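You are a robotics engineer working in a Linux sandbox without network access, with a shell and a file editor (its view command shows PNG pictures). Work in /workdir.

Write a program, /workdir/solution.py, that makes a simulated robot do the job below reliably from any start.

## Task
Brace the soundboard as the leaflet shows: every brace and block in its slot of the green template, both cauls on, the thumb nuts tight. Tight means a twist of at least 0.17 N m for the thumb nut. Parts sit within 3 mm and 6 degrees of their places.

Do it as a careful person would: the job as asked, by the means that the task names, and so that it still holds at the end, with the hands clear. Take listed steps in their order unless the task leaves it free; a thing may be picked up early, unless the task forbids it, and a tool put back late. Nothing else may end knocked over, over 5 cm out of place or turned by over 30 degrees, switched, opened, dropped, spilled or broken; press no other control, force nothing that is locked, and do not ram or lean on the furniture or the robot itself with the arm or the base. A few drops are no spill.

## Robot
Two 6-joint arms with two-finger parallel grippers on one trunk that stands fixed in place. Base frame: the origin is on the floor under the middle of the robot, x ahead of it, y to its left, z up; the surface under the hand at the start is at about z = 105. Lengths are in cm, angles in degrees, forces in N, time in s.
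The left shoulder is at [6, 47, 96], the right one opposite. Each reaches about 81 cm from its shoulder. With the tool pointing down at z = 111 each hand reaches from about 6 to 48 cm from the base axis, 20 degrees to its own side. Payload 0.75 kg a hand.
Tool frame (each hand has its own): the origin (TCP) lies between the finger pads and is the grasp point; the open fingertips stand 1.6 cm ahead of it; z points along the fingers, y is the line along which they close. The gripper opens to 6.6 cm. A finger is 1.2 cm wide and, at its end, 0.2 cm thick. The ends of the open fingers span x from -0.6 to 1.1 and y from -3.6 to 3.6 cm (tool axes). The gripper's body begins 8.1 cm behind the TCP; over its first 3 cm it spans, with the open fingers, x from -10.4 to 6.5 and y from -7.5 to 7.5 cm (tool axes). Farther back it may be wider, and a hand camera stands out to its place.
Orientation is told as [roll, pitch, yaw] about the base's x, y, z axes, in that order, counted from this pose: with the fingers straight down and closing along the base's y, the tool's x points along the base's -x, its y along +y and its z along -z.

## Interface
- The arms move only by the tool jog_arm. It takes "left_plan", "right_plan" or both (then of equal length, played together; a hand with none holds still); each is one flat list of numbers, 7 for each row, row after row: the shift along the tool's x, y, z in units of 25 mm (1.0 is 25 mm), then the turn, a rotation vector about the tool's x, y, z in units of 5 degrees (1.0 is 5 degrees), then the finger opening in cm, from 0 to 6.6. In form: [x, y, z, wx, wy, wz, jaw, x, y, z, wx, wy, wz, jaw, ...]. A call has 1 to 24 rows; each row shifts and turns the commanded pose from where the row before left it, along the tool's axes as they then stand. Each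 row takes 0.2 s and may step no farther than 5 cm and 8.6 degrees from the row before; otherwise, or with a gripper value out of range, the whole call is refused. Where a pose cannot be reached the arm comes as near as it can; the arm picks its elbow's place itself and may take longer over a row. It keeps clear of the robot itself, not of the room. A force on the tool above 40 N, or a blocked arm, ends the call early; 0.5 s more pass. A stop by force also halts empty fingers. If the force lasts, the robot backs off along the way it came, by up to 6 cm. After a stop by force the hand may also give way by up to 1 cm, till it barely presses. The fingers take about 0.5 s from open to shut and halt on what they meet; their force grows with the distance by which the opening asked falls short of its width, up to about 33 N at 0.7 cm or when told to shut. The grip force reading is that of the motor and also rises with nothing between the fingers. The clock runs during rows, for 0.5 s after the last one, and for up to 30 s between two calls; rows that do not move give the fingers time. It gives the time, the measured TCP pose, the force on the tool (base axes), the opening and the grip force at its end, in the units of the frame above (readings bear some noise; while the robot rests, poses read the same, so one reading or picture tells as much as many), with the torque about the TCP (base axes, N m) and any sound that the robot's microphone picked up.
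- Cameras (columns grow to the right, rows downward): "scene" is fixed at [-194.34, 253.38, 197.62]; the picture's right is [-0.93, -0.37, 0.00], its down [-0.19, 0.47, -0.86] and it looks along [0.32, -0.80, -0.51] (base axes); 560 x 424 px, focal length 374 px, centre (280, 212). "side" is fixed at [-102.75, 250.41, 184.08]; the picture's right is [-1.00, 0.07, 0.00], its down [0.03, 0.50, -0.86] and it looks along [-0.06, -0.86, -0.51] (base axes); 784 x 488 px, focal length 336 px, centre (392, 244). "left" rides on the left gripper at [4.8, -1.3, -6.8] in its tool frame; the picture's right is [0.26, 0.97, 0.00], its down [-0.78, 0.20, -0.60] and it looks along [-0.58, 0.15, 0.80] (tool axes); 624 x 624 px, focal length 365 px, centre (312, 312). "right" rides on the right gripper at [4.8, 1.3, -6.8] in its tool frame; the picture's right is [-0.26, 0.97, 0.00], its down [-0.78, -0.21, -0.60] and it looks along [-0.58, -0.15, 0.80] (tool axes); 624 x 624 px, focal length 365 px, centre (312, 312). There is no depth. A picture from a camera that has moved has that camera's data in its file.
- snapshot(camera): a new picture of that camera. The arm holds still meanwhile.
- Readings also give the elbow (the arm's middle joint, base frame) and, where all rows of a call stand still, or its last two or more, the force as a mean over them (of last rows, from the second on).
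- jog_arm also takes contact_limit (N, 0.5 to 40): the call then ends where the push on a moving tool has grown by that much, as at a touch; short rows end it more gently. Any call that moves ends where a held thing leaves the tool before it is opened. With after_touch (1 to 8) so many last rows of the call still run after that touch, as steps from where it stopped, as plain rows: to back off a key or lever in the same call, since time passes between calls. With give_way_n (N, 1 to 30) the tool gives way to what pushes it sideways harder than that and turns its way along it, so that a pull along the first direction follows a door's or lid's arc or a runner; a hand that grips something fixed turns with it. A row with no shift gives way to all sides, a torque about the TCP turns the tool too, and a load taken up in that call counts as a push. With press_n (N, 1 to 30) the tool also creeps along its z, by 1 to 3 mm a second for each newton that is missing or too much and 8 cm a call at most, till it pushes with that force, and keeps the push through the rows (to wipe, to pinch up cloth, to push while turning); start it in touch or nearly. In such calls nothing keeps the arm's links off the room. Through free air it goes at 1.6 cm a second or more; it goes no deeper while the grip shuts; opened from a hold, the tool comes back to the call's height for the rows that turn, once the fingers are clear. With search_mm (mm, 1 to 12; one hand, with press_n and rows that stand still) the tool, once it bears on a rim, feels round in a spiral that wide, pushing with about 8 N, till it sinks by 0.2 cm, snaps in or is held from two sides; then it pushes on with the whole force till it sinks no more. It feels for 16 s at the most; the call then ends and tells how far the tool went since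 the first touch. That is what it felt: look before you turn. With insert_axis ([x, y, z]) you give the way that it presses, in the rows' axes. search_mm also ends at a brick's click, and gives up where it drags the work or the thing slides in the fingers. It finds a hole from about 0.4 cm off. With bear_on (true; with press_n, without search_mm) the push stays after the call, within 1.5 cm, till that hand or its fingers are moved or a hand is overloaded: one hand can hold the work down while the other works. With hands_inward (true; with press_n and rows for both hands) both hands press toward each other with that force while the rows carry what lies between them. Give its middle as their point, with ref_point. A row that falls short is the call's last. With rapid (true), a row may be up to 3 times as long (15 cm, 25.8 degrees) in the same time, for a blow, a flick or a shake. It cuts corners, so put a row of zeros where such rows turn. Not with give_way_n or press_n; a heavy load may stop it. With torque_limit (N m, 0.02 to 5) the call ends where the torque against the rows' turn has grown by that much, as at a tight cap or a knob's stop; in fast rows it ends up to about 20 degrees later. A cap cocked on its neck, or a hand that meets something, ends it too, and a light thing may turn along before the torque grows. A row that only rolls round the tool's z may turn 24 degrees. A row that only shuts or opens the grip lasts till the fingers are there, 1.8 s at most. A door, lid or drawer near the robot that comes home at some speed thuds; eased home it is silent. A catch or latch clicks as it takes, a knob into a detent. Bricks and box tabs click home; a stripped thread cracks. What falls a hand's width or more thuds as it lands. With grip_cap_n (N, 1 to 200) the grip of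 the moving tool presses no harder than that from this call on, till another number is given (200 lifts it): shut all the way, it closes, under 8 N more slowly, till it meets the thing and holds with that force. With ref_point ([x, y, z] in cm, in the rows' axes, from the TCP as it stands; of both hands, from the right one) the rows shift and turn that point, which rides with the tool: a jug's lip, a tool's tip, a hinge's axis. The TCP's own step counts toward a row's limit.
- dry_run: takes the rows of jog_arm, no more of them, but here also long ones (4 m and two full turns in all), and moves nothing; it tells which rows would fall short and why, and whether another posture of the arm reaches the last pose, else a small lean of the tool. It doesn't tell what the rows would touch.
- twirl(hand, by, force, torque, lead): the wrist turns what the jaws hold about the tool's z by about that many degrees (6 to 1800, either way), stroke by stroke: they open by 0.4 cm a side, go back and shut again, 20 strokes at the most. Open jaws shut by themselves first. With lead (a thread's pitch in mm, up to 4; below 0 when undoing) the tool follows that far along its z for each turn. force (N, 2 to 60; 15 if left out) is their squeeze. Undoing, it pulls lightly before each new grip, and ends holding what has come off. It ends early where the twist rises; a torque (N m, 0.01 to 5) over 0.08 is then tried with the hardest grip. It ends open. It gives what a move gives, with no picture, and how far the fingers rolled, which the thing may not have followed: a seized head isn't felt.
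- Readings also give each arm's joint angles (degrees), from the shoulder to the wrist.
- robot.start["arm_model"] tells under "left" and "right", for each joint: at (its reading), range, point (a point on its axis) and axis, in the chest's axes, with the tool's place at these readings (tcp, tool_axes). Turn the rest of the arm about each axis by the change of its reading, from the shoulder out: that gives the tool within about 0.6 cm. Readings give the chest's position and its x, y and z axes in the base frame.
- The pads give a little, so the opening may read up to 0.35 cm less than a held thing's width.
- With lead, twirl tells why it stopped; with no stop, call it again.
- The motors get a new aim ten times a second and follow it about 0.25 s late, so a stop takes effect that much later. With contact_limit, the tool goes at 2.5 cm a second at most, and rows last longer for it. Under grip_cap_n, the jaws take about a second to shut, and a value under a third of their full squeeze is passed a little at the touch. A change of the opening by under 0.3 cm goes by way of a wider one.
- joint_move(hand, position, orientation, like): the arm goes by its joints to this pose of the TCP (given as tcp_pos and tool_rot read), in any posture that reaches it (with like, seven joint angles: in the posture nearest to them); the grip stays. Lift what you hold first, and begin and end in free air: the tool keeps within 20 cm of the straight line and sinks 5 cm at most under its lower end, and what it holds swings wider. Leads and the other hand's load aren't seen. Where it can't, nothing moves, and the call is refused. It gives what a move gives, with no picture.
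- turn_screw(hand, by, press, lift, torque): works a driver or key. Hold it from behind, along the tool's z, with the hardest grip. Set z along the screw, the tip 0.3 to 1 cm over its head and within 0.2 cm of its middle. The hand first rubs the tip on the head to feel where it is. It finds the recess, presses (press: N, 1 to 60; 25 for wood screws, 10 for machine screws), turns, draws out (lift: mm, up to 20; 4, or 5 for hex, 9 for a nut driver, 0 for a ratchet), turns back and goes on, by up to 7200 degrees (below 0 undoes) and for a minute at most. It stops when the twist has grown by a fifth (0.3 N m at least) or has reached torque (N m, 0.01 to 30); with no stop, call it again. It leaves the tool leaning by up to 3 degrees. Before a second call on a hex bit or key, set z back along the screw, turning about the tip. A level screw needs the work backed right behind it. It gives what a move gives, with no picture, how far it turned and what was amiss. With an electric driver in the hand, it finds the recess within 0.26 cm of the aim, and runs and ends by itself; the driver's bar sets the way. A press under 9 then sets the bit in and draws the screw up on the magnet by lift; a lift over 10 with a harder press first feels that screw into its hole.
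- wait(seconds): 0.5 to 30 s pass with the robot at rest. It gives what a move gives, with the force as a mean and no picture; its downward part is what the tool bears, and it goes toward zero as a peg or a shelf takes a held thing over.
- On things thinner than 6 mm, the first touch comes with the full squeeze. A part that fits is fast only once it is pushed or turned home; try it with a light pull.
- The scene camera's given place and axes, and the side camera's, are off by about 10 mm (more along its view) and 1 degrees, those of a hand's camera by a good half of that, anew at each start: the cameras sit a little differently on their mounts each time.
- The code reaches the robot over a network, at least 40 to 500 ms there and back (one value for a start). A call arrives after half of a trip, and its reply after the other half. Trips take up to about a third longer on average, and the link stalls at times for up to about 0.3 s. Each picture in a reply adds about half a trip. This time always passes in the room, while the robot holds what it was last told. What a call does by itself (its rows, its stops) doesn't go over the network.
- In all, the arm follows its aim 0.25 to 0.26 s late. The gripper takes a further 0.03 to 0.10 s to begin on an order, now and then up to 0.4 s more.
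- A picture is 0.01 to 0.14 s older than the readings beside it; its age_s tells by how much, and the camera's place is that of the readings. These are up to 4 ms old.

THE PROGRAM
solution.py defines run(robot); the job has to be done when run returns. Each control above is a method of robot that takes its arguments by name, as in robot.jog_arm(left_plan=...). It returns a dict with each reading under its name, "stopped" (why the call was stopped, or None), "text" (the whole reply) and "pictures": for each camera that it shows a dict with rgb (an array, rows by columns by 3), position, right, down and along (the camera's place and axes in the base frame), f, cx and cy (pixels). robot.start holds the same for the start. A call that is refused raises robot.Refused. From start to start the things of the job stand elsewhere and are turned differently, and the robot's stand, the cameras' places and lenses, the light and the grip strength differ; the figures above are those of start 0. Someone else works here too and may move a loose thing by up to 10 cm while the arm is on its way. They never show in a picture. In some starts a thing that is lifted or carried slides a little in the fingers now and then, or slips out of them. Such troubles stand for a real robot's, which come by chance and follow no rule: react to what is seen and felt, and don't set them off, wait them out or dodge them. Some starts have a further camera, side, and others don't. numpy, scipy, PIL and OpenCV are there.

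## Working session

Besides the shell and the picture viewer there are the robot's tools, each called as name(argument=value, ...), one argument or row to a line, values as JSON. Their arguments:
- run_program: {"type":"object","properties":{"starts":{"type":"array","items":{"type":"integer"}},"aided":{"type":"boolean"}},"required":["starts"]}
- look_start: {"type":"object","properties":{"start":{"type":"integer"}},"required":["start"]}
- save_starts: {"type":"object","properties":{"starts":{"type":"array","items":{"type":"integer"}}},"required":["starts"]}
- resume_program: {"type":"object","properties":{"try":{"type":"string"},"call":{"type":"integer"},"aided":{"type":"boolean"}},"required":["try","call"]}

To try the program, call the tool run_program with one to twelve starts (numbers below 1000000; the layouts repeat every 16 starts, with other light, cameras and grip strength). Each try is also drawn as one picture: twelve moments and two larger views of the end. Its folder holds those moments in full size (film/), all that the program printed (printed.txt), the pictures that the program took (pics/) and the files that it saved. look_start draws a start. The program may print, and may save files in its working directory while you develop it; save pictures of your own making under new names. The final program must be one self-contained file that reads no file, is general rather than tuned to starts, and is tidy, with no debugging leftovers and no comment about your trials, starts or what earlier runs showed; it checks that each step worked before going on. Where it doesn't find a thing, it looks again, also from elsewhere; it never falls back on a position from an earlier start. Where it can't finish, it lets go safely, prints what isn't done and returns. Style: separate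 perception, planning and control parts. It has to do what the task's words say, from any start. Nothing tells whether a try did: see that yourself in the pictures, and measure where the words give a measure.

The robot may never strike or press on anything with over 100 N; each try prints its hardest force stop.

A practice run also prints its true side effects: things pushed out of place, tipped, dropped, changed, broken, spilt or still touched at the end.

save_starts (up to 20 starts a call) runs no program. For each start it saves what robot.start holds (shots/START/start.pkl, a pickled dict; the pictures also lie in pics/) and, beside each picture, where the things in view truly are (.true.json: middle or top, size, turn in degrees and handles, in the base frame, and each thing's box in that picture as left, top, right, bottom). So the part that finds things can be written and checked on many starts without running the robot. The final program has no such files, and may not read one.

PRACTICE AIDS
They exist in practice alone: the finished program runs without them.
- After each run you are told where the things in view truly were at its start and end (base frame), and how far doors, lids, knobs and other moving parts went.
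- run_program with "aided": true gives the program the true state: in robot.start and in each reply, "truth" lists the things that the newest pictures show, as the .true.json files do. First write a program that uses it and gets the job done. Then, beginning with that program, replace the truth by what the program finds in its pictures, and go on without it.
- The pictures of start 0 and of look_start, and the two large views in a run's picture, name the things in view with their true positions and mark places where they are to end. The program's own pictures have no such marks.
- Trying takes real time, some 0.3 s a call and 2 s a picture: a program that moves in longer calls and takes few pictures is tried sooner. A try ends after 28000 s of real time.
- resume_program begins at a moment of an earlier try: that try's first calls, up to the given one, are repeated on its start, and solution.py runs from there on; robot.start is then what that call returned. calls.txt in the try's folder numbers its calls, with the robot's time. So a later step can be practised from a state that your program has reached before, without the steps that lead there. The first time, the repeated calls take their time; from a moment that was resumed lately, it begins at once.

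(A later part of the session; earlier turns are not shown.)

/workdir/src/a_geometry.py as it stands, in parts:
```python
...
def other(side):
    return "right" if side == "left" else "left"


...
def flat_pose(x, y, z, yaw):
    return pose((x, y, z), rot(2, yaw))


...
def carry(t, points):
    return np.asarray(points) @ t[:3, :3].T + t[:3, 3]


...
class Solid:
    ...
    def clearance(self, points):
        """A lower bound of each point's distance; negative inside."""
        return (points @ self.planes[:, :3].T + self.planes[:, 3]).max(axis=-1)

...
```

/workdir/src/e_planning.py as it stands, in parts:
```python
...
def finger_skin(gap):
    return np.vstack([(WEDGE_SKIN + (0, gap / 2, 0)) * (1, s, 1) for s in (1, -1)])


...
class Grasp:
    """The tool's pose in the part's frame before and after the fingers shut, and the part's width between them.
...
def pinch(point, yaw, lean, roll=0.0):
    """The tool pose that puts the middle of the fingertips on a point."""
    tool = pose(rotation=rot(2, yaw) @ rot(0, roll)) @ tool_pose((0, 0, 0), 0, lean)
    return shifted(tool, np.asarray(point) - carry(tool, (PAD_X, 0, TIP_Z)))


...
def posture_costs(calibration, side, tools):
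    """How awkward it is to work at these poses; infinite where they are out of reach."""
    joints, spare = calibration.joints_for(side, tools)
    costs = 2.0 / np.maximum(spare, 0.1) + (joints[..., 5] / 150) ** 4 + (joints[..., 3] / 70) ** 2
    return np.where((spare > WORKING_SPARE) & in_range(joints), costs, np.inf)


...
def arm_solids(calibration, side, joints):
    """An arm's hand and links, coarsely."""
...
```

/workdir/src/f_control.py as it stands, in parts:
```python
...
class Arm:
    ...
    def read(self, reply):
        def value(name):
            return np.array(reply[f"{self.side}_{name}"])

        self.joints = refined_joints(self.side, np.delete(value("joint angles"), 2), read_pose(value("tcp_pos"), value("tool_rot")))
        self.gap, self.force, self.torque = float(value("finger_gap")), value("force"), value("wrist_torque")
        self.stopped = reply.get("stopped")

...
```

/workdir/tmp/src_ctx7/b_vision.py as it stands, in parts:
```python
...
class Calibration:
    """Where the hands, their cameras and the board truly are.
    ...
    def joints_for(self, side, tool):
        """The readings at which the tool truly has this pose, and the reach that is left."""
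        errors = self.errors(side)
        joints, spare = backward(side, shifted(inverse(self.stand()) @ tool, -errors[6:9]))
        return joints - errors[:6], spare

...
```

```bash
cd /workdir; cat src/c_parts.py
```

```text
# --- The parts ---------------------------------------------------------------------------------

FLAT = (0, 1, 5)
CAUL_HOLE_RADIUS, NUT_HOLE_RADIUS = 0.4, 0.32
NOTCH_HALF = 0.48
BEVEL = 0.1     # by so much the wooden parts' top edges show lower than their tops


@dataclass(eq=False)
class Part:
    kind: Kind
    pose: np.ndarray
    distance: float = np.inf        # from how far its pose was measured
    notch_votes: float = 0.0        # above zero where the notch is seen on the side that the pose says
    slot: int = None                # the number of the place that it has been put in
    turned: float = 0.0             # how far a nut has been screwed on
    tight: bool = False

    @property
    def placed(self):
        return self.slot is not None

    @property
    def on_bench(self):
        return self.pose[2, 3] < BOARD_Z - 0.5

    @property
    def solid(self):
        return self.kind.solid.moved(self.pose)

    @property
    def centre(self):
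        return carry(self.pose, (0, 0, self.kind.size[2] / 2))

    @property
    def core(self):
        """Points along the part's axis, well inside it."""
        half = self.kind.size[0] / 2 - 0.7
        return carry(self.pose, np.linspace((-half, 0, 0.5), (half, 0, 0.5), int(5 * half) + 2))

    def overlaps(self, other_part):
        return min(self.solid.clearance(other_part.core).min(), other_part.solid.clearance(self.core).min()) < -0.05


def part_lines(kind):
    """A part's edges: both ends, the normals of the faces that meet there, and the rise of the face above a foot edge."""
    length, width, height = kind.size
    lines = []

    def circle(x, radius, z):
        spokes = np.array([(np.cos(a), np.sin(a), 0) for a in np.linspace(0, 2 * np.pi, 33 if radius > 1 else 17)])
        for a, b in zip(spokes, spokes[1:]):
            face = UP if z == height else unit(a + b)
            lines.append(((x, 0, z) + radius * a, (x, 0, z) + radius * b, face, face, height - z))

    if kind.family == "nut":
        circle(0, 1.16, height)
        circle(0, 1.22, 0.55)
        circle(0, NUT_HOLE_RADIUS, height)
        return [np.array(x, float) for x in zip(*lines)]
    profile = np.array(kind.profile) - (0, BEVEL)
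    for s in (1, -1):
        y, side, end = s * width / 2, (0, s, 0), (s, 0, 0)
        for (x0, z0), (x1, z1) in zip(profile, profile[1:]):
            lines.append(((x0, y, z0), (x1, y, z1), unit(np.array([z0 - z1, 0, x1 - x0])), side, 0))
        x, z = s * length / 2, profile[0, 1]
        lines.append(((x, -width / 2, z), (x, width / 2, z), UP, end, 0))
        lines.append(((-length / 2, y, 0), (length / 2, y, 0), side, side, z))
        lines.append(((x, -width / 2, 0), (x, width / 2, 0), end, end, z))
        if kind.family == "block":
            lines += [((x, t * width / 2, 0), (x, t * width / 2, z), end, (0, t, 0), 0) for t in (1, -1)]
        if kind.family == "caul":
            circle(s * STUDS[1][0], CAUL_HOLE_RADIUS, height)
    return [np.array(x, float) for x in zip(*lines)]


PART_LINES = {kind: part_lines(kind) for kind in KINDS}


def part_edges(view, kind, at, solids=(), reach=2.0, sunk=False):
    """Points (in the part's frame) on the edges that the view shows, their normals in the picture, and their lines."""
    a, b, first, second, rise = PART_LINES[kind]
    sight = unit(carry(inverse(at), view.camera[:3, 3]) - (a + b) / 2)
    facing = np.maximum((sight * first).sum(axis=1), (sight * second).sum(axis=1)) > 0.05
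    size = np.linalg.norm(b - a, axis=1)
    counts = np.where(size < 0.6, 1, np.maximum(size / 0.25, 5).astype(int)) * facing
    line = np.repeat(np.arange(len(a)), counts)
    share = np.concatenate([0.06 + 0.88 * (np.arange(n) + 0.5) / max(n, 1) for n in counts])
    points = a[line] + share[:, None] * (b - a)[line]
    world = carry(at, points)
    pixels = view.project(world)
    along = view.project(carry(at, points + 0.01 * (b - a)[line])) - pixels
    normals = unit(np.c_[-along[:, 1], along[:, 0]])
    face = np.abs(((view.project(world + rise[line, None] * at[:3, 2]) - pixels) * normals).sum(axis=1))
    use = ((rise[line] == 0) | (face > 2 * reach + 2)) & (np.linalg.norm(along, axis=1) > 0.004)
    if sunk:
        use &= points[:, 2] > TEMPLATE_Z - FLOOR_Z + 0.1
    if kind.notch:
        use &= np.abs(np.abs(points[:, 0]) - kind.notch) > NOTCH_HALF + 0.2
    use[use] = view.sees(world[use], solids)
    return points[use], normals[use], line[use]


@dataclass
class Fit:
    """A part's pose as fitted to pictures, its standard errors (own axes) and the share of its edges that were found."""
    pose: np.ndarray
    errors: np.ndarray
    agreement: float


def stepped(at, freedoms, values):
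    step = np.zeros(np.shape(values)[:-1] + (6,))
    step[..., list(freedoms)] = values
    return nudged(at, step)


def fit_part(kind, guess, views, solids=(), freedoms=FLAT, spread=(0.5, 0.5, 0.5, 5, 5, 5), reaches=(4, 2.5, 2), sunk=False):
    """Moves a part that is already within a few pixels onto the edges in the pictures."""
    prior = prior_of(np.array(spread)[list(freedoms)])
    values = np.zeros(len(freedoms))
    for reach in reaches:
        now = stepped(guess, freedoms, values)
        matches, tried = [], 0
        for view in views:
            points, normals, _ = part_edges(view, kind, now, solids, reach, sunk)
            if len(points):
                found, strength = find_steps(view.colours, view.project(carry(now, points)), normals, reach)
                matches.append((view, *(x[strength > 5] for x in (points, normals, found))))
                tried += len(points)
        if sum(len(m[1]) for m in matches) < 8:
            return None

        def misfit(x):
            at = stepped(guess, freedoms, x)
            return np.concatenate([((v.project(carry(at, p)) - f) * n).sum(axis=1) for v, p, n, f in matches])

        values, information, left = robust_fit(misfit, values, max(0.6, reach / 4), prior, 3)
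    errors = np.zeros(6)
    errors[list(freedoms)] = np.sqrt(np.diag(np.linalg.inv(information / 4 + prior)))
    return Fit(stepped(guess, freedoms, values), errors, (np.abs(left) < 1.2).sum() / tried)


def believed_step(kind, guess, fit, view):
    """The step from a guess to a fit. Along the part it is cut down where an error of height would look the same."""
    step = difference(guess, fit.pose)
    ends = np.array([(s * kind.size[0] / 2, 0, kind.profile[0][1]) for s in (1, -1)])
    sight = (ends - carry(inverse(guess), view.camera[:3, 3]))[view.in_frame(view.project(carry(guess, ends)))]
    slope = np.abs(sight[:, 0] / sight[:, 2]).min(initial=9) * (kind is not NUT)
    step[0] /= 1 + (slope / 1.1) ** 2 + (fit.errors[0] / 0.07) ** 2
    return step


def search_part(kind, guess, view, freedoms, extents, solids=(), sunk=False):
    """The pose, within so much of the guess, whose edges the picture shows most clearly."""
    grid = np.array(list(itertools.product(np.linspace(-1, 1, 9), repeat=len(freedoms))))
    for shrink, blur in ((1.0, 2.5), (0.3, 1.2)):
        points, normals, _ = part_edges(view, kind, guess, solids, 2.0, sunk)
        if len(points) < 8:
            break
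        poses = stepped(guess, freedoms, grid * extents * shrink)
        columns, rows = np.moveaxis(np.clip(view.project(carry_all(poses, points)), 0, view.size - 1).astype(int), -1, 0)
        down, right = np.gradient(cv2.GaussianBlur(view.colours, (0, 0), blur), axis=(0, 1))
        strength = blur * np.linalg.norm(right[rows, columns] * normals[:, :1] + down[rows, columns] * normals[:, 1:], axis=-1)
        score = np.tanh(strength * (view.near_finger[rows, columns] == 0) / 14).mean(axis=1)
        guess = poses[(score * (1 - 0.03 * shrink * (grid ** 2).sum(axis=1))).argmax()]
    return guess


def notch_vote(view, kind, at, solids=()):
    """How much more clearly the notch shows on the side that the pose says than on the other."""
    eye = carry(inverse(at), view.camera[:3, 3])
    contrast = []
    for x in (kind.notch, -kind.notch):
        along = x + np.arange(-2.0, 2.01, 0.1)
        if kind is LOWER_CROSS:
            points = np.c_[along, np.zeros(len(along)), np.full(len(along), kind.size[2])]
        else:
            points = np.c_[along, np.full(len(along), np.sign(eye[1]) * kind.size[1] / 2), np.full(len(along), 0.45)]
            sight = eye - points[len(points) // 2]
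            if abs(sight[1]) * view.focal / (sight @ sight) < 1.5:
                return 0.0
        if not view.sees(carry(at, points), solids).all():
            return 0.0
        colours = np.log(sample(view.colours, view.project(carry(at, points))) + 10)
        inner = np.abs(along - x) < 0.75
        spread = np.linalg.norm(colours - np.median(colours[~inner], axis=0), axis=1)
        contrast.append(np.percentile(spread[inner], 75) - np.percentile(spread[~inner], 60))
    return float(np.clip((contrast[0] - contrast[1]) / 0.2, -1, 1))


def tints(view):
    """Red and blue against green, and the brightness, as logarithms."""
    r, g, b = (np.log(c + 4) for c in view.channels(0.8))
    return np.dstack([r - g, b - g, g])


def bench_samples(view):
    """The tints of pixels that may be the bench."""
    t = tints(view)[::6, ::6].reshape(-1, 3)
    return t[(t[:, 0] > 0.05) & (t[:, 1] < -0.28) & (t[:, 2] > 3.8)]


def bench_tint(samples):
    """The commonest of the tints."""
    centre = np.median(samples, axis=0)
    for width in (0.15, 0.08, 0.05):
        centre = np.median(samples[np.abs(samples[:, 1] - centre[1]) < width], axis=0)
    return centre


class Colouring:
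    """A picture sorted by colour, measured against the bench's."""

    def __init__(self, view, bench, solids):
        red, blue, light = np.moveaxis(tints(view) - bench, 2, 0)
        self.view, self.blue, self.light = view, blue, light
        self.hidden = view.finger_mask(0.2)
        for solid in solids:
            self.hidden |= view.silhouette(solid)
        self.bare = (np.abs(blue) < 0.09) & (np.abs(red) < 0.12) & (light > -0.9) & ~self.hidden
        level = np.median(light[self.bare]) if self.bare.any() else 0.0
        self.light -= level
        on_bench = np.zeros(red.shape, np.uint8)
        area = cv2.morphologyEx(self.bare.astype(np.uint8), cv2.MORPH_OPEN, np.ones((7, 7)))
        if area.any():
            cv2.fillConvexPoly(on_bench, cv2.convexHull(cv2.findNonZero(area)), 1)
        wood = ((blue > 0.1) | (self.light < -0.85)) & (red > np.where(self.light > 0.2, -0.45, -0.25))
        self.covered = self.hidden.copy()
        self.hidden |= cv2.erode(on_bench, np.ones((7, 7))) == 0
        self.red = cv2.morphologyEx((wood & (red > 0.045) & (self.light > -1.0) | (red > 0.13)).astype(np.uint8),
                                    cv2.MORPH_OPEN, np.ones((5, 5))) > 0
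        rest = ((wood | (blue < -0.12)) & ~(cv2.dilate(self.red.astype(np.uint8), np.ones((5, 5))) > 0)).astype(np.uint8)
        inland = cv2.erode(on_bench, np.ones((41, 41))) > 0
        broad = cv2.morphologyEx(cv2.morphologyEx(rest, cv2.MORPH_CLOSE, np.ones((3, 3))) & ~self.hidden, cv2.MORPH_OPEN, np.ones((9, 9)))
        self.rest = np.where(inland, rest, broad) > 0

    def blobs(self):
        """Each patch that may be a part, whether it has the blocks' red, and whether all of its length shows."""
        for mask, red in ((self.red, True), (self.rest, False)):
            cover = (self.covered | (self.red & (not red))).astype(np.uint8)
            cover = cv2.dilate(cover, np.ones((9, 9)), borderValue=1)
            mask = cv2.morphologyEx((mask & ~self.hidden).astype(np.uint8), cv2.MORPH_OPEN, np.ones((3, 3)))
            count, labels, stats, _ = cv2.connectedComponentsWithStats(cv2.morphologyEx(mask, cv2.MORPH_CLOSE, np.ones((3, 3))))
            for n in range(1, count):
                if 60 < stats[n, cv2.CC_STAT_AREA] < 90000:
                    pixels = np.argwhere(labels == n)
                    spread = pixels - pixels.mean(axis=0)
                    along = spread @ np.linalg.eigh(spread.T @ spread)[1][:, 1]
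                    cut = cover[tuple(pixels.T)] > 0
                    at_end = (along < along.min() + 5) | (along > along.max() - 5) | red
                    yield labels == n, red, (cut & at_end).sum() < 3 + 0.02 * len(pixels) * red and cut.mean() < 0.3


def blob_guesses(colouring, blob, red, floor):
    """The kinds and poses that a patch's size and colour allow."""
    view = colouring.view
    pixels = cv2.findNonZero(blob.astype(np.uint8))[:, 0] + 0.5

    def footprint(height):
        (x, y), (a, b), yaw = cv2.minAreaRect(view.on_plane(pixels, floor + height)[:, :2].astype(np.float32))
        return x, y, max(a, b), min(a, b), yaw + (90 if b > a else 0)

    if red:
        x, y, length, _, _ = footprint(3.0)
        if 3.5 < length < 22:
            return [(kind, flat_pose(x, y, floor, yaw)) for kind in (NECK_BLOCK, TAIL_BLOCK) for yaw in range(0, 180, 30)]
        return []
    x, y, length, width, yaw = footprint(0.7)
    bright = np.percentile(colouring.light[blob], 85) > 0.12
    brassy = (colouring.blue[blob] < -0.12).mean()
    kinds = [k for k in KINDS if k.family == ("brace" if bright else "caul") and -1.2 < length - k.size[0] < 2.5 and brassy < 0.2]
    if 2 < width and length < 6 and (bright or brassy > 0.2):
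        kinds.append(NUT)
    return [(kind, flat_pose(x, y, floor, yaw)) for kind in kinds]


def fit_blob(colouring, blob, kind, guess):
    """Lays a part's outline on a patch's. Gives the pose and the share of their areas that they have in common."""
    view = colouring.view
    image = cv2.GaussianBlur(blob.astype(np.float32) * 100, (0, 0), 1.2)
    scale = view.focal / np.linalg.norm(guess[:3, 3] - view.camera[:3, 3])
    values = np.zeros(3)
    for reach in (1.2, 0.8, 0.5, 0.3) if kind.family == "block" else (0.7, 0.35):
        now = stepped(guess, FLAT, values)
        points, normals = outline_points(view, kind.solid.moved(now).corners, 4)
        pixels = view.project(points)
        found, strength = find_steps(image, pixels, normals, max(2.0, reach * scale))
        use = (strength > 8) & (sample(colouring.hidden.view(np.uint8), found + 3 * normals) == 0)
        if use.sum() < 6:
            return guess, 0.0
        points, normals, found = carry(inverse(now), points[use]), normals[use], found[use]
        values = robust_fit(lambda x: ((view.project(carry(stepped(guess, FLAT, x), points)) - found) * normals).sum(axis=1),
                            values, max(1.0, reach * scale / 2), prior_of(2, 2, 40), 2)[0]
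    at = stepped(guess, FLAT, values)
    shown = view.silhouette(kind.solid.moved(at)) & ~colouring.hidden
    return at, (shown & blob).sum() / (shown | blob).sum()


def spot_parts(colouring, floor=TABLE_Z):
    """The loose parts that a picture shows from end to end, and where on the bench it shows other patches."""
    view, parts, glimpses = colouring.view, [], []
    for blob, red, whole in colouring.blobs():
        guesses = blob_guesses(colouring, blob, red, floor) if whole else []
        tries = [(*fit_blob(colouring, blob, kind, guess), kind) for kind, guess in guesses]
        at, overlap, kind = max(tries, key=lambda t: t[1], default=(None, 0, None))
        fit = overlap > 0.68 and fit_part(kind, at, [view])
        if fit and fit.agreement > 0.58:
            vote = notch_vote(view, kind, fit.pose) if kind.notch else 0.0
            parts.append(Part(kind, fit.pose, np.linalg.norm(at[:3, 3] - view.camera[:3, 3]), vote))
        else:
            core = cv2.morphologyEx(blob.astype(np.uint8), cv2.MORPH_OPEN, np.ones((5, 5)))
            glimpses.append(view.on_plane(np.argwhere(core)[::10, ::-1], floor + (3.0 if red else 0.7)))
    return parts, [g for g in glimpses if len(g) > 10]
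```

```bash
cd /workdir; diff tmp/src_ctx7/h_hands.py src/h_hands.py | grep '^<' | cut -c3- ; cat dev/x.py | head -70; cat dev/sol_cross.py; cat dev/edit.sh
```

```text
        arm.relax()
    def feel_height(self, side, goal):
        """Touches the held part down beside its slot, to learn exactly how far it stands out of the fingers."""
        aside = goal @ pose((0.6 * bool(load.part.kind.notch), 0.6, SLOT_DEPTH))
        self.arms[side].follow([shifted(aside, 0.9 * UP) @ inverse(load.hold)])
        error = self.work(side, aside, touch_way(0.6))
        """Works the upper cross brace on through the lower one and into its slot.
        It is not lifted again, as it would take the lower one along. Near the slot's rim it is pushed sideways, too.
            aim = goal @ pose(np.clip(-offset, -0.4, 0.4) * (1, 1, 0) * bool(stalls))
            say('   mesh', stalls, f6(offset))
            if offset[2] < 0.6 and stalls % 2:
                height = self.work(side, aim, sway_way(offset[2], 0.15, *MESHES[stalls % len(MESHES)], 0.1))
            if ledge == SLOT_DEPTH:
                self.feel_height(side, goal)
                if height > ledge - (0.12 if ledge == SLOT_DEPTH else 0.3):
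                if kind is UPPER_CROSS:
                    self.mesh(side, goal)
                    return True
"""experiment helpers, exec'd after core"""
import pickle,time,os
from explib import Log
_out=open('notes.txt','a')
def say(*a):
    print(*a,file=_out); _out.flush()
_snap=Arm.snapshot
VIEWS=[]
def _s(self):
    v=_snap(self); VIEWS.append(v); return v
Arm.snapshot=_s
_send=Arm.send
LAG=[]
def _sd(self,commands,**o):
    k=self.command_known; q0=self.joints
    r=_send(self,commands,**o)
    LAG.append((self.side,k and r,self.rising.copy(),q0,self.joints,backward(self.side,self.command)[0],self.aim,self.force,self.gap))
    if self.stopped: say('STOP',self.side,self.stopped)
    elif k and not self.command_known: say('SHORT',self.side,[l[:200] for l in self.robot.last['text'].split('\n') if 'reach' in l or 'touch' in l or 'press' in l or 'sank' in l])
    return r
Arm.send=_sd
def ncalls(rig): return rig.arms['left'].robot.n
def dump(rig,name):
    sc=rig.scene; c=sc.calibration
    d=dict(before=c.before,cal=(c.values,c.board_guess,c.covariance,[(s.side,s.joints,s.camera,s.covariance,s.on_board) for s in c.sightings]),
      parts=[{**p.__dict__,'kind':p.kind.name} for p in sc.parts],scene={k:v for k,v in sc.__dict__.items() if k not in('calibration','parts')},
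      arms={s:{k:v for k,v in a.__dict__.items() if k not in('robot','calibration')} for s,a in rig.arms.items()},lag=LAG,
      views=[(v.side,v.joints,v.gap,v.focal) for v in VIEWS],call=ncalls(rig))
    pickle.dump(d,open(name+'.pkl','wb')); say('DUMP',name,'call',ncalls(rig),'clock',rig.arms['left'].robot.last['clock'])
def restore_scene(sc,d):
    c=sc.calibration; c.values,c.board_guess,c.covariance,S=d['cal']; c.sightings=[Sighting(*s) for s in S]
    if len(c.values)==33:
        def pad(v,C):
            C=np.insert(np.insert(C,[30,30],0,0),[30,30],0,1); C[30,30]=C[31,31]=.0625; return np.insert(v,[30,30],0),C
        c.values,c.covariance=pad(c.values,c.covariance); d['before']=pad(*d['before'])
    K={k.name:k for k in KINDS}; sc.parts=[]
    for p in d['parts']:
        q=Part(K[p['kind']],p['pose']); p.pop('placed',0); q.__dict__.update({**p,'kind':K[p['kind']]}); sc.parts.append(q)
    sc.__dict__.update(d['scene'])
    if 'before' in d: c.before=d['before']
    else: sc.home=sc.board; sc.counts={k:3 for k in sc.counts}
def restore(rig,f):
    d=pickle.load(open(f,'rb')); restore_scene(rig.scene,d)
    for s,a in rig.arms.items():
        a.__dict__.update(d['arms'][s])
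        if a.trim.shape!=(6,): a.trim=np.zeros(6)
    rig.arms['left'].robot.n=d['call']
def f6(a): return ' '.join('%.2f'%x for x in a)
def slot_pose(sc,n):
    k,x,y,yaw=SLOTS[n]; return sc.board@flat_pose(x,y,FLOOR_Z,yaw)
def orient(p):
    if p.notch_votes<0: p.pose=p.pose@HALF_TURN; p.notch_votes*=-1
def truth(rig,part):
    t=[x for x in rig.arms['left'].robot.truth if x['name']==part.kind.name]
    t=min(t,key=lambda x:np.linalg.norm(np.array(x['centre'])-part.centre),default=None)
    return t and (t['centre'],t['yaw'],t['tilt'],t['foot_top_z'])
def clock(rig): return rig.arms['left'].robot.last['clock']
_dump,_restore=dump,restore
def dump(rig,name):
    _dump(rig,name); d=pickle.load(open(name+'.pkl','rb'))
    d['loads']={s:l and (rig.scene.parts.index(l.part),l.grasp.__dict__,l.hold,l.refuge) for s,l in rig.loads.items()}
    pickle.dump(d,open(name+'.pkl','wb'))
def restore(rig,f):
    _restore(rig,f); d=pickle.load(open(f,'rb'))
    for s,l in d.get('loads',{}).items(): rig.loads[s]=l and Load(rig.scene.parts[l[0]],Grasp(*l[1].values()),l[2],l[-1])
def gdesc(g):
    T=g.held; return '(u%.0f l%.0f'%(carry(T,(PAD_X,0,TIP_Z))[0],np.degrees(np.arccos(min(1,-T[2,2]))))+(' r%d'%g.slant if g.slant else '')+')'
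def _things(rig): return rig.arms['left'].robot.last.get('truth') or []
def live(rig,part):
    t=[x for x in (rig.arms['left'].robot.truth+_things(rig)) if part.kind.name in x['name']]
import sys; sys.path.insert(0,'/workdir/dev')
exec(open('/workdir/dev/core.py').read()); exec(open('/workdir/dev/x.py').read())
def run(robot):
    r=Log(robot); rig=Job(r); guard(rig,2,600)
    try:
        rig.take_stock(); rig.attempt(rig.draw_board); dump(rig,'drawn')
        for n in (0,1): rig.fill(n); dump(rig,'p%d'%n)
    except Abort as e: say('FATAL',e); print('FATAL',e)
    print('end',clock(rig),len([p for p in rig.scene.parts if p.placed]))
#!/bin/bash
# usage: dev/edit.sh <<'E' ... E   (python with rep/cut), then lint
cd /workdir/dev; (echo "from ed import *"; cat) > /workdir/dev/_e.py; python _e.py && python lint.py $1
```

```bash
cd /workdir; grep -n "^def \|^class \|^[A-Z_, ]* = " src/a_geometry.py src/b_vision.py | cut -c1-190
```

```text
src/a_geometry.py:21:SIDES = ("left", "right")
src/a_geometry.py:22:SIGN = {"left": 1, "right": -1}
src/a_geometry.py:23:UP = np.array([0.0, 0.0, 1.0])
src/a_geometry.py:26:def other(side):
src/a_geometry.py:30:def unit(v):
src/a_geometry.py:34:def rot(axis, angle):
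src/a_geometry.py:46:def turn(vector):
src/a_geometry.py:50:def turn_vector(matrix):
src/a_geometry.py:54:def pose(position=(0, 0, 0), rotation=np.eye(3)):
src/a_geometry.py:60:def flat_pose(x, y, z, yaw):
src/a_geometry.py:64:def inverse(t):
src/a_geometry.py:69:def carry(t, points):
src/a_geometry.py:73:def carry_all(poses, points):
src/a_geometry.py:77:def shifted(t, shift):
src/a_geometry.py:82:def nudged(t, step):
src/a_geometry.py:87:def difference(a, b):
src/a_geometry.py:93:def blend(a, b, share):
src/a_geometry.py:98:def turned_about(t, point, angles):
src/a_geometry.py:103:def yaw_of(t):
src/a_geometry.py:107:def tilt_of(t):
src/a_geometry.py:111:def laid_flat(t, height):
src/a_geometry.py:115:class Solid:
src/a_geometry.py:141:def box(x, y, z):
src/a_geometry.py:145:def cylinder(radius, bottom, top, centre=(0, 0), facets=24):
src/a_geometry.py:150:def skin(solid, spacing):
src/a_geometry.py:162:CHEST = np.array([0.0, 0.0, 96.0])
src/a_geometry.py:163:TOOL_DOWN = np.diag([-1.0, 1.0, -1.0])
src/a_geometry.py:164:FLANGE = np.array([[0.0, 0, 1], [0, 1, 0], [-1, 0, 0]])
src/a_geometry.py:165:UPPER_ARM = np.array([6.0, 0.0, 30.0])
src/a_geometry.py:166:FOREARM, HAND = 30.0, 20.0
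src/a_geometry.py:167:JOINT_LOW = np.array([-175.0, -104, 13, -175, -105, -175])
src/a_geometry.py:168:JOINT_HIGH = np.array([175.0, 70, 178, 175, 126, 175])
src/a_geometry.py:169:PAD_X, TIP_Z = 0.315, 1.6
src/a_geometry.py:172:def shoulder(side):
src/a_geometry.py:176:def arm_chain(side, q):
src/a_geometry.py:187:def forward(side, q):
src/a_geometry.py:191:def backward(side, t):
src/a_geometry.py:208:def jacobian(side, q):
src/a_geometry.py:213:def tool_pose(position, yaw=0.0, lean=0.0, roll=0.0):
src/a_geometry.py:218:def camera_mount(side):
src/a_geometry.py:224:FINGER_WEDGE = Solid([(0.805, 0, 1.6), (-0.175, 0, 1.6), (0.805, 0.177, 1.6), (-0.175, 0.177, 1.6),
src/a_geometry.py:226:FINGER_ROOT = Solid([(x, y, z) for y in (0.5, 3.0) for x, z in
src/a_geometry.py:230:def finger_solids(gap, shape=FINGER_WEDGE):
src/a_geometry.py:237:TABLE_Z, BOARD_Z, FLOOR_Z, TEMPLATE_Z = 80.0, 82.0, 82.35, 82.7
src/a_geometry.py:238:SLOT_DEPTH = TEMPLATE_Z - FLOOR_Z
src/a_geometry.py:239:COLLAR_Z, STUD_TOP_Z = 83.92, 86.5
src/a_geometry.py:240:STUDS = [(-13.8, -2.0), (13.8, -2.0), (-13.8, -14.2), (13.8, -14.2)]
src/a_geometry.py:241:SOUND_HOLE = (0.0, -9.0, 3.58)
src/a_geometry.py:242:OUTLINE_RADII = [20.28, 20.32, 20.40, 20.53, 20.68, 20.79, 20.81, 20.71, 20.45, 20.08, 19.57, 18.96, 18.23,
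src/a_geometry.py:245:SLOT_PLAY = (0.16, 0.10)
src/a_geometry.py:249:class Kind:
src/a_geometry.py:269:LOWER_CROSS = Kind("lower cross brace", "brace", (27.5, 0.9, 1.6), notch=3.25)
src/a_geometry.py:270:UPPER_CROSS = Kind("upper cross brace", "brace", (25.5, 0.9, 1.6), notch=2.25)
src/a_geometry.py:271:SHOULDER_BAR = Kind("shoulder bar", "brace", (18.5, 0.9, 1.6))
src/a_geometry.py:272:LONG_TONE_BAR = Kind("long tone bar", "brace", (15.0, 0.8, 1.3))
src/a_geometry.py:273:SHORT_TONE_BAR = Kind("short tone bar", "brace", (12.0, 0.8, 1.3))
src/a_geometry.py:274:FINGER_BRACE = Kind("finger brace", "brace", (6.2, 0.8, 1.3), 2)
src/a_geometry.py:275:SHORT_BRACE = Kind("short brace", "brace", (4.2, 0.8, 1.3), 4)
src/a_geometry.py:276:NECK_BLOCK = Kind("neck block", "block", (5.5, 3.0, 6.0))
src/a_geometry.py:277:TAIL_BLOCK = Kind("tail block", "block", (5.0, 1.8, 6.5))
src/a_geometry.py:278:CAUL = Kind("caul", "caul", (31.0, 2.2, 1.4), 2)
src/a_geometry.py:279:NUT = Kind("thumb nut", "nut", (2.5, 2.5, 1.4), 4)
src/a_geometry.py:280:KINDS = [LOWER_CROSS, UPPER_CROSS, SHOULDER_BAR, LONG_TONE_BAR, SHORT_TONE_BAR, FINGER_BRACE, SHORT_BRACE,
src/a_geometry.py:282:PART_SKIN = {kind: skin(kind.solid, 1.0) for kind in KINDS}
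src/a_geometry.py:285:SLOTS = [(LOWER_CROSS, -2.298, 0.298, -45), (UPPER_CROSS, 1.591, -0.409, -135),
src/a_geometry.py:293:PLACES = ([(kind, flat_pose(x, y, FLOOR_Z, yaw)) for kind, x, y, yaw in SLOTS]
src/a_geometry.py:298:NUT_RUN, NUT_TURN = 0.53, 2180.0    # how far a nut sinks, and about how far it turns, from the top of its thread to the caul
src/a_geometry.py:301:def nut_place(number, turned):
src/a_geometry.py:305:def template_outline(step=1.5):
src/a_geometry.py:317:def template_edges():
src/a_geometry.py:338:def on_green(points):
src/a_geometry.py:349:STUD_SOLIDS = [s for c in STUDS for s in (cylinder(0.75, BOARD_Z, COLLAR_Z, c, 8), cylinder(0.3, COLLAR_Z, STUD_TOP_Z, c, 8))]
src/a_geometry.py:350:BOARD_HALF, FOOT_X, FOOT_Y = 16.8, 13.6, 19.5
src/a_geometry.py:351:BOARD_SOLID = box((-BOARD_HALF, BOARD_HALF), (-23.0, 22.0), (TABLE_Z, BOARD_Z))
src/b_vision.py:7:class View:
src/b_vision.py:80:def sample(image, pixels):
src/b_vision.py:86:def find_steps(image, pixels, normals, reach):
src/b_vision.py:100:def outline_points(view, corners, spacing, camera=None, wanted=None):
src/b_vision.py:120:def robust_fit(misfit, start, scale, prior=None, rounds=4):
src/b_vision.py:136:def prior_of(*spreads):
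src/b_vision.py:140:TEMPLATE_EDGES = template_edges()
src/b_vision.py:141:MAP_SCALE, MAP_HALF = 10, 45
src/b_vision.py:144:def outline_distance_map():
src/b_vision.py:151:OUTLINE_DISTANCE = outline_distance_map()
src/b_vision.py:154:def green_patches(view):
src/b_vision.py:167:def spot_board(view):
src/b_vision.py:187:def align_outline(view, camera, prior):
src/b_vision.py:210:class Sighting:
src/b_vision.py:219:def fit_camera(view, camera, edges, image, reaches, prior, least):
src/b_vision.py:240:def sight_board(view, board, solids, filled, prior, rough=False):
src/b_vision.py:271:def sight_fingers(view, mount, rough=False):
src/b_vision.py:292:class Calibration:
src/b_vision.py:298:    SPREAD = np.array([1, 1, 1, 4, 4, 4] + [1.0] * 3 + [0.6] * 6)
src/b_vision.py:299:    BOARD_NOISE = np.diag(np.square([0.03] * 3 + [0.05] * 3))
src/b_vision.py:300:    FINGER_NOISE = np.diag(np.square([0.03] * 3 + [0.15, 0.15, 0.08]))
```

```bash
cd /workdir; cat dev/core.py; sed -n 115,160p src/a_geometry.py; sed -n 70,200p dev/x.py; cat dev/off.py | head -40
```

```text
import glob as _g
for _f in sorted(_g.glob('/workdir/src/*.py')): exec(compile(open(_f).read(),_f,'exec'))
np.set_printoptions(precision=2,suppress=True,linewidth=170)
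class Solid:
    """A convex body, given by its corners."""

    def __init__(self, corners, planes=None):
        self.corners = np.asarray(corners, float)
        self.planes = np.unique(ConvexHull(self.corners).equations.round(6), axis=0) if planes is None else planes

    def moved(self, t):
        normals = self.planes[:, :3] @ t[:3, :3].T
        return Solid(carry(t, self.corners), np.c_[normals, self.planes[:, 3] - normals @ t[:3, 3]])

    def clearance(self, points):
        """A lower bound of each point's distance; negative inside."""
        return (points @ self.planes[:, :3].T + self.planes[:, 3]).max(axis=-1)

    def hides(self, eye, points, margin=0.0):
        """Which points lie behind the body, as seen from the eye."""
        start = self.planes[:, :3] @ eye + self.planes[:, 3] - margin
        rate = (points - eye) @ self.planes[:, :3].T
        rate[np.abs(rate) < 1e-9] = 1e-9
        at = -start / rate
        enter = np.where(rate < 0, at, 0).max(axis=-1)
        leave = np.where(rate > 0, at, 1).min(axis=-1)
        return np.maximum(enter, 0) < np.minimum(leave, 1)


def box(x, y, z):
    return Solid(list(itertools.product(x, y, z)))


def cylinder(radius, bottom, top, centre=(0, 0), facets=24):
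    a = np.linspace(0, 2 * np.pi, facets, endpoint=False)
    return Solid([(centre[0] + radius * np.cos(b), centre[1] + radius * np.sin(b), z) for b in a for z in (bottom, top)])


def skin(solid, spacing):
    """Points spread over a convex body's surface."""
    points = [solid.corners]
    for a, b, c in solid.corners[ConvexHull(solid.corners).simplices]:
        n = int(np.ceil(max(np.linalg.norm(a - b), np.linalg.norm(a - c), np.linalg.norm(b - c)) / spacing * 2))
        points.append([(i * a + j * b + (n - i - j) * c) / n for i in range(n + 1) for j in range(n + 1 - i)])
    points = np.vstack(points)
    return points[np.unique(np.round(points / spacing), axis=0, return_index=True)[1]]


# --- The arms ---------------------------------------------------------------------------
    t=[x for x in (rig.arms['left'].robot.truth+_things(rig)) if part.kind.name in x['name']]
    t=min(t[::-1],key=lambda x:np.linalg.norm(np.array(x['centre'])-part.centre),default=None)
    return t and (t['centre'],t['yaw'],t['tilt'])
def true_offset(rig,part):
    T=rig.arms['left'].robot.truth; b=[x for x in T if 'board' in x['name']]; t=[x for x in T if part.kind.name in x['name']]
    if not t: return None
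    t=min(t,key=lambda x:np.linalg.norm(np.array(x['centre'])-part.centre))
    s='foot %.1f tilt %d'%(t['foot_top_z'][0],t['tilt'])
    return s
def board_truth(rig):
    b=[x for x in _things(rig) if 'board' in x['name']]
    return b and (b[0]['centre'],b[0]['yaw'],b[0]['foot_top_z'][0])
def live(rig,part):
    T=rig.arms['left'].robot.truth; l=[x for x in rig.loads.values() if x and x.part is part]
    c=carry([rig.arms[s].tool@x.hold for s,x in rig.loads.items() if x and x.part is part][0],(0,0,part.kind.size[2]/2)) if l else part.centre
    t=[x for x in _things(rig) if part.kind.name in x['name']]
    t=min(t,key=lambda x:np.linalg.norm(np.array(x['centre'])-c),default=None)
    return t and np.linalg.norm(np.array(t['centre'])-c)<4 and 'T %.1f/%d'%(t['foot_top_z'][0],t['tilt'])
def full(rig,name):
    t=[x for x in _things(rig) if name in x['name']]
    return t and '%s y%d t%d %s'%(t[0]['centre'],t[0]['yaw'],t[0]['tilt'],t[0]['foot_top_z'])
def seen(rig,side,goal):
    l=rig.loads[side]; v=rig.look(side); k=l.part.kind; g=v.tool@l.hold
    f=search_part(k,g,v,IN_PADS,(.5,.4,4),sunk=True); f=fit_part(k,f,[v],(),range(6),np.array([.3,.04,.15,.4,2,.3]),sunk=True)
    return f and f6(difference(goal,f.pose))+' a%.2f'%f.agreement
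class Abort(Exception): pass
def guard(rig,setbacks,limit):
    rec=rig.recover; n=[0]; look=rig.look
    def r(t):
        n[0]+=1; dump(rig,'s%d'%n[0])
        if n[0]>setbacks: raise Abort('too many setbacks')
        return rec(t)
    def l(side):
        if clock(rig)>limit: raise Abort('clock')
        v=look(side); say('  pic',ncalls(rig)); return v
    rig.recover=r; rig.look=l
import sys,time
from logs import *
exec(open('/workdir/dev/core.py').read())
def mkview(side,p,last):
    p=dict(p); p['rgb']=rgb(p)
    cam=pose(np.array(p['position']),Rotation.from_matrix(np.array([p['right'],p['down'],p['along']]).T).as_matrix())
    return View(side,p,backward(side,cam@inverse(camera_mount(side)))[0],last[side+'_finger_gap'])
def calibrate(d,order=None,verbose=True):
    S=shots(d); cal=Calibration(); first=True; V=[]; nf={s:0 for s in SIDES}; o=[]
    for i in order or range(len(S)):
        side,p,last,tr=S[i]; v=mkview(side,p,last); V.append(v); v.i=i
        v.locate(cal.camera(side,v.joints),cal.mount(side))
        f=None
        if v.gap>1.4 and (nf[side]<4 or v.gap<6):
            f=sight_fingers(v,cal.mount(side),nf[side]==0)
            if f: cal.add(f); nf[side]+=1
            v.locate(cal.camera(side,v.joints),cal.mount(side))
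        if first:
            b=spot_board(v); first=b is None
            if first: continue
            cal.board_guess=b
        prior=cal.camera_prior(side,v.joints); sd=np.sqrt(np.diag(np.linalg.inv(prior)))
        s=sight_board(v,cal.board(),[],[],prior,sd[3:].max()>.5)
        if s:
            e=difference(inverse(cal.board())@v.camera,s.camera); cal.add(s); o.append('%d:%.2f/%.2f'%(i,np.linalg.norm(e[:3]),np.linalg.norm(e[3:])))
        else: o.append('%d:-'%i)
    for v in V: v.locate(cal.camera(v.side,v.joints),cal.mount(v.side))
    if verbose:
        print(d[-12:],' '.join(o),nf); b=cal.board(); print('  board',b[:2,3],round(yaw_of(b),2),'rms',np.sqrt(np.mean((cal.left*2.5)**2)).round(2))
        if verbose>1:
            for s in SIDES: print('  ',cal.errors(s))
    return cal,V
import pickle,os
LAY=pickle.load(open('/workdir/dev/layouts.pkl','rb'))
def rund(s): return '../runs/%s_start%d'%('004' if s<8 else '007',s)
def survey(s):
    f='../tmp/cal%d.pkl'%s
    if not os.path.exists(f):
        cal,V=calibrate(rund(s),[3,4,2,9,10,8,0,1,6,7]); pickle.dump((cal.values,cal.board_guess,cal.covariance),open(f,'wb'))
    cal=Calibration(); cal.values,cal.board_guess,cal.covariance=pickle.load(open(f,'rb'))
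```

```bash
cd /workdir/dev; cat > t_steady.py <<'E'
exec(open('core.py').read())
cal=Calibration()
hand=np.vstack([BODY_SKIN,finger_skin(2.1)[::3]])
for bx,by in ((50,7),(50,2),(50,-3),(50,-8),(55,7),(55,2),(65,7)):
  board=flat_pose(bx-5.4,by+.5,0,0)
  for st in SIDES:
    se=other(st)
    GL=[g for g in GRASPS[LOWER_CROSS] if not g.slant]
    GL=[Grasp(pinch((u,0,.68+.49*np.sin(np.radians(l))),y,l),None,.9,2.1,0,(l/30)**2) for u in (-12,-10.5,-9,-7.5,9,10.5,12) for y in (0,180) for l in range(0,61,5)]
    TL=board@PLACES[0][1]@np.array([g.tool for g in GL]); cl=posture_costs(cal,st,TL)+[g.cost for g in GL]
    GU=[g for g in GRASPS[UPPER_CROSS] if not g.slant]
    TU=board@PLACES[1][1]@np.array([g.tool for g in GU]); cu=posture_costs(cal,se,TU)+[g.cost for g in GU]
    out=[]
    for j in np.argsort(cu)[:4]:
      if np.isinf(cu[j]): continue
      sol=arm_solids(cal,se,cal.joints_for(se,TU[j])[0])
      for i in np.argsort(cl)[:60]:
        if np.isinf(cl[i]): continue
        d=min(s.clearance(carry(TL[i],hand)).min() for s in sol)
        out.append((cl[i]+cu[j]+max(0,6-d),d,cl[i],cu[j],i,j))
    def gd(g): T=g.tool; return 'u%.1f l%.0f'%(carry(T,(PAD_X,0,TIP_Z))[0],np.degrees(np.arccos(-T[2,2])))
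    if out:
      c,d,a,b,i,j=min(out); print((bx,by),'steady',st,gd(GL[i]),'%.1f'%a,'| seat',gd(GU[j]),'%.1f'%b,'clear %.1f'%d)
    else: print((bx,by),'steady',st,'none',np.isfinite(cl).any(),np.isfinite(cu).any())
E
python t_steady.py
```

```text
(50, 7) steady left u-12.0 l35 1.7 | seat u4.5 l20 1.5 clear 4.5
(50, 7) steady right none False True
(50, 2) steady left u-12.0 l35 1.7 | seat u4.5 l10 1.2 clear 4.5
(50, 2) steady right none False False
(50, -3) steady left u-12.0 l35 1.7 | seat u4.5 l5 0.9 clear 4.5
(50, -3) steady right none True False
(50, -8) steady left u-12.0 l40 2.5 | seat u4.5 l5 0.8 clear 5.8
(50, -8) steady right none True False
(55, 7) steady left u-12.0 l35 1.5 | seat u4.5 l25 2.0 clear 4.5
(55, 7) steady right none False False
(55, 2) steady left u-12.0 l40 2.6 | seat u4.5 l20 1.4 clear 5.8
(55, 2) steady right none False False
(65, 7) steady left u-12.0 l30 1.2 | seat u6.0 l45 3.9 clear 5.6
(65, 7) steady right none False False
```

```bash
cd /workdir/runs; for d in 02[6-9]* 03*; do [ -f $d/notes.txt ] && echo "$d picks $(grep -c 'pick miss' $d/notes.txt) stops: $(grep '^STOP' $d/notes.txt | cut -c1-70 | sort | uniq -c | tr '\n' ';')"; done; grep -h "^  hold" 03*/notes.txt | awk '{gsub(/\[/,""); if ($2*$2>0.09 || $4*$4>0.09) print}' | head -20; ls 032_start32; cat 032_start32/printed.txt | tail -5
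```

```text
026_start0 picks 1 stops: 
027_start16 picks 0 stops: 
027_start18 picks 0 stops: 
027_start22 picks 0 stops: 
027_start24 picks 0 stops: 
028_start16 picks 0 stops: 
028_start18 picks 0 stops: 
028_start22 picks 0 stops: 
028_start24 picks 0 stops: 
029_start16 picks 6 stops: 
029_start18 picks 3 stops: 
029_start22 picks 27 stops:       3 STOP left stopped in row 1 (left hand): the force on the tool passed i;      1 STOP left stopped in row 10 (left hand): the held thing left the tool;;      1 STOP left stopped in row 10 (left hand): the torque grew by the amount;      1 STOP left stopped in row 11 (left hand): the torque grew by the amount;      2 STOP left stopped in row 18 (left hand): the held thing left the tool;;      1 STOP left stopped in row 2 (left hand): the torque grew by the amount ;      1 STOP left stopped in row 3 (left hand): the force on the tool passed i;      1 STOP left stopped in row 3 (left hand): the held thing left the tool; ;      2 STOP left stopped in row 3 (left hand): the torque grew by the amount ;      1 STOP right stopped in row 17 (right hand): the held thing left the too;      1 STOP right stopped in row 24 (right hand): the torque grew by the amou;      1 STOP right stopped in row 3 (right hand): the torque grew by the amoun;      1 STOP right stopped in row 4 (right hand): the held thing left the tool;      1 STOP right stopped in row 9 (right hand): the torque grew by the amoun;
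029_start24 picks 3 stops: 
030_start32 picks 4 stops: 
030_start35 picks 6 stops: 
030_start39 picks 25 stops:       1 STOP left stopped in row 10 (left hand): the torque grew by the amount;      7 STOP left stopped in row 3 (left hand): the arm was blocked; the comma;      1 STOP right stopped in row 7 (right hand): the torque grew by the amoun;
030_start41 picks 22 stops:       1 STOP left stopped in row 21 (left hand): the torque grew by the amount;      1 STOP left stopped in row 3 (left hand): the arm was blocked (hand on s;      1 STOP left stopped in row 7 (left hand): the torque grew by the amount ;      1 STOP right stopped in row 2 (right hand): the torque grew by the amoun;      1 STOP right stopped in row 3 (right hand): the torque grew by the amoun;
031_start17 picks 0 stops:       1 STOP left stopped in row 1 (left hand): the held thing left the tool; ;      1 STOP right stopped in row 5 (right hand): the held thing left the tool;
031_start20 picks 0 stops:       1 STOP left stopped in row 5 (left hand): the held thing left the tool; ;      1 STOP right stopped in row 1 (right hand): the held thing left the tool;
031_start42 picks 0 stops:       1 STOP left stopped in row 1 (left hand): the held thing left the tool; ;
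031_start43 picks 0 stops:       1 STOP right stopped in row 5 (right hand): the held thing left the tool;
032_start32 picks 22 stops:       1 STOP left stopped in row 6 (left hand): the torque grew by the amount ;      2 STOP left stopped in row 7 (left hand): the torque grew by the amount ;      1 STOP right stopped in row 11 (right hand): the torque grew by the amou;      1 STOP right stopped in row 12 (right hand): the torque grew by the amou;
032_start35 picks 19 stops: 
032_start39 picks 24 stops:       1 STOP left stopped in row 9 (left hand): the torque grew by the amount ;      1 STOP right stopped in row 3 (right hand): the arm was blocked; the com;      1 STOP right stopped in row 4 (right hand): the torque grew by the amoun;      1 STOP right stopped in row 6 (right hand): the torque grew by the amoun;
032_start42 picks 7 stops: 
033_start16 picks 2 stops: 
033_start24 picks 5 stops: 
033_start32 picks 3 stops: 
033_start42 picks 3 stops: 
033_start45 picks 2 stops: 
033_start46 picks 7 stops: 
033_start47 picks 9 stops: 
033_start50 picks 3 stops: 
  hold -0.10 -0.05 0.39 0.37 0.32 0.16 | 0.97] -0.33 -0.05 0.41 0.67 0.11 0.13 | 0.98]
  hold 0.34 -0.01 0.09 0.47 0.19 0.02 | 0.96] 0.59 -0.00 0.10 0.77 0.40 0.07 | 0.96]
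  hold 0.32 -0.01 0.06 0.38 0.24 0.05 | 0.97] 0.57 -0.02 0.08 0.48 0.41 0.10 | 0.96]
  hold None 0.01 0.68 0.36 2.49 0.22 -0.23 | 0.86]
  hold 0.39 0.01 0.12 0.40 0.25 -0.18 | 0.95] 0.79 -0.00 0.14 0.51 0.47 -0.12 | 0.97]
calls.txt
drawn.pkl
film
film.png
log.pkl
n0.pkl
n1.pkl
n2.pkl
n3.pkl
n4.pkl
n5.pkl
notes.txt
p0.pkl
p1.pkl
p10.pkl
p11.pkl
p12.pkl
p13.pkl
p14.pkl
p2.pkl
p3.pkl
p4.pkl
p5.pkl
p6.pkl
p7.pkl
p8.pkl
p9.pkl
pics
printed.txt
s1.pkl
s2.pkl
solution.py
survey.pkl
The soundboard is braced.
end 2522.8 19 4
```

```bash
cd /workdir/runs; grep -B2 "held thing left" 029_start22/notes.txt | cut -c1-130 | head -30; grep -H -B4 "hold None 0.01 0.68\|hold -0.10 -0.05 0.39" 03*/notes.txt | cut -c1-150
```

```text
   proof 24.5 [-0.14 -0.08  0.3 ] [-7.5 10.9  3.5] 21.8 2.35
   proof 28.0 [-0.02  0.1   0.31] [-6.   8.1  3.4] 25.6 2.36
STOP left stopped in row 10 (left hand): the held thing left the tool; the commanded pose is now the measured one
--
   proof 24.5 [-0.19 -0.13  0.25] [-6.2  6.6  1.7] 23.3 2.4
   proof 28.0 [0.16 0.16 0.15] [-1.4  0.3  6.1] 27.0 2.4
STOP left stopped in row 18 (left hand): the held thing left the tool; the commanded pose is now the measured one
--
   proof 24.5 [-0.16 -0.1   0.25] [-5.8  8.2  2.4] 23.4 2.36
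   proof 28.0 [-0.17 -0.1   0.24] [-5.6  7.8  3. ] 27.2 2.36
STOP left stopped in row 18 (left hand): the held thing left the tool; the commanded pose is now the measured one
--
   proof 24.5 [0.   0.06 0.11] [-0.5 -5.8  6.6] 24.5 2.18
   proof 28.0 [ 0.13 -0.03  0.15] [-2.9 -9.8  7.2] 27.7 2.15
STOP right stopped in row 4 (right hand): the held thing left the tool; the commanded pose is now the measured one
--
   proof 24.5 [0.16 0.03 0.18] [-1.3 -4.3  1. ] 23.4 2.41
   proof 28.0 [-0.13  0.02  0.17] [-1.7 -6.1  1.1] 26.8 2.41
STOP right stopped in row 17 (right hand): the held thing left the tool; the commanded pose is now the measured one
--
  pic 1109
  track ('0.08 0.05 0.00', '0.02 0.02 0.00', '0.82')
STOP left stopped in row 3 (left hand): the held thing left the tool; the commanded pose is now the measured one
```

```bash
cd /workdir; sed -n 1,400p dev/mock.py | grep -n "def \|class " ; grep -n "def grasp" -A32 dev/mock.py
```

```text
8:def faces(s):
22:class Refused(Exception): pass
23:class Mock:
25:    def __init__(s,lay,troubles=()):
35:    def truth(s):
37:    def reply(s,stopped=None,text=''):
43:    def support(s,p,T):
54:    def go(s,k,cmd,jaw,o):
93:    def drop(s,p,gently):
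97:    def grasp(s,k,jaw):
112:    def jog_arm(s,left_plan=None,right_plan=None,**o):
125:    def joint_move(s,hand,position,orientation,like):
127:    def snapshot(s,camera):
130:        def at(z,B):
133:        def put(z,col,test): im[test(at(z,s.board))]=col
134:        def tex(P): I=np.clip((P+25)*40,0,1999).astype(int); return TEX[I[...,0],I[...,1]]
146:        def poly(c,col):
97:    def grasp(s,k,jaw):
98-        T=s.tool[k]; line=carry(T,np.c_[np.full(41,PAD_X),np.linspace(-1,1,41)*s.gap[k]/2,np.full(41,1.3)]); s.gap[k]=jaw
99-        for p in s.parts:
100-            if p.kind.solid.moved(p.pose).clearance(line).min()<0:
101-                y=np.abs(T[:3,1]@p.pose[:3,0])>.8 and p.kind.family=='block'; s.gap[k]=p.kind.size[0 if y else 1]-.12
102-                if p.slot is not None and p.kind is NUT: s.held[k]=('nut',p)
103-                elif p.slot is not None and (p.kind is CAUL or p.kind.notch and sum(q.slot is not None for q in s.parts)>2): s.held[k]=('board',)
104-                else:
105-                    H=inverse(T)@p.pose; ax=0 if y else 1
106-                    if p.kind is not NUT:
107-                        v=H[:3,ax]*np.sign(H[1,ax]); c=carry(inverse(H),(PAD_X,0,1.3)); c[ax]=0
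108-                        H=pose((PAD_X,0,1.3),turn(np.degrees(np.arcsin(np.linalg.norm(np.cross(v,(0,1,0)))))*unit(np.cross(v,(0,1,0))))@H[:3,:3])@pose(-c)
109-                    s.picks+=1; p.z0=p.pose[2,3]; s.held[k]=('part',p,H,p.pose[:2,3].copy())
110-                return
111-        if min(x.moved(s.board).clearance(line).min() for x in STUD_SOLIDS)<0: s.gap[k]=1.48; s.held[k]=('board',)
112-    def jog_arm(s,left_plan=None,right_plan=None,**o):
113-        k='left' if left_plan else 'right'; R=np.reshape(left_plan or right_plan,(-1,7)); m=3 if o.get('rapid') else 1; text=''
114-        if len(R)>24 or (np.linalg.norm(R[:,:3],axis=1)>2*m).any() or (np.linalg.norm(R[:,3:6],axis=1)*5>8.6*m).any() or (R[:,6]<0).any() or (R[:,6]>6.6).any() or not np.isfinite(R).all(): raise Refused('bad rows')
115-        for r in R:
116-            s.t+=.2; stop,t=s.go(k,nudged(s.cmd[k],r[:6]*np.repeat([2.5,5],3)),r[6],o); text+=t
117-            if stop: break
118-            tip=carry(s.tool[k],(0,0,1.6))
119-            if 'move%d'%s.picks in s.troubles and not s.held[k] and tip[2]<86:
120-                for p in [p for p in s.parts if p.pose[2,3]<81 and np.linalg.norm(p.pose[:3,3]-tip)<6][:1]:
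121-                    for _ in range(99):
122-                        P=shifted(p.pose,rot(2,s.rng.uniform(0,360))[:,0]*s.rng.uniform(4,10)); pts=carry(P,PART_SKIN[p.kind])
123-                        if (carry(inverse(s.home),pts)[:,0]>-20).all() and min(x.clearance(pts).min() for x in [BOARD_SOLID.moved(s.board)]+[q.kind.solid.moved(q.pose) for q in s.parts if q is not p])>1: p.pose=P; s.troubles.remove('move%d'%s.picks); break
124-        s.t+=.8; return s.reply(stop,text)
125-    def joint_move(s,hand,position,orientation,like):
126-        s.go(hand,read_pose(position,orientation),0 if s.held[hand] else s.gap[hand],{}); s.t+=1; return s.reply()
127-    def snapshot(s,camera):
128-        C=s.tool[camera]@camera_mount(camera); e=C[:3,3]; N=624; f=365.
129-        u,v=np.meshgrid(np.arange(N,dtype='f4')+.5,np.arange(N,dtype='f4')+.5); D=np.dstack([(u-312)/f,(v-312)/f,u*0+1])@C[:3,:3].T.astype('f4')
```

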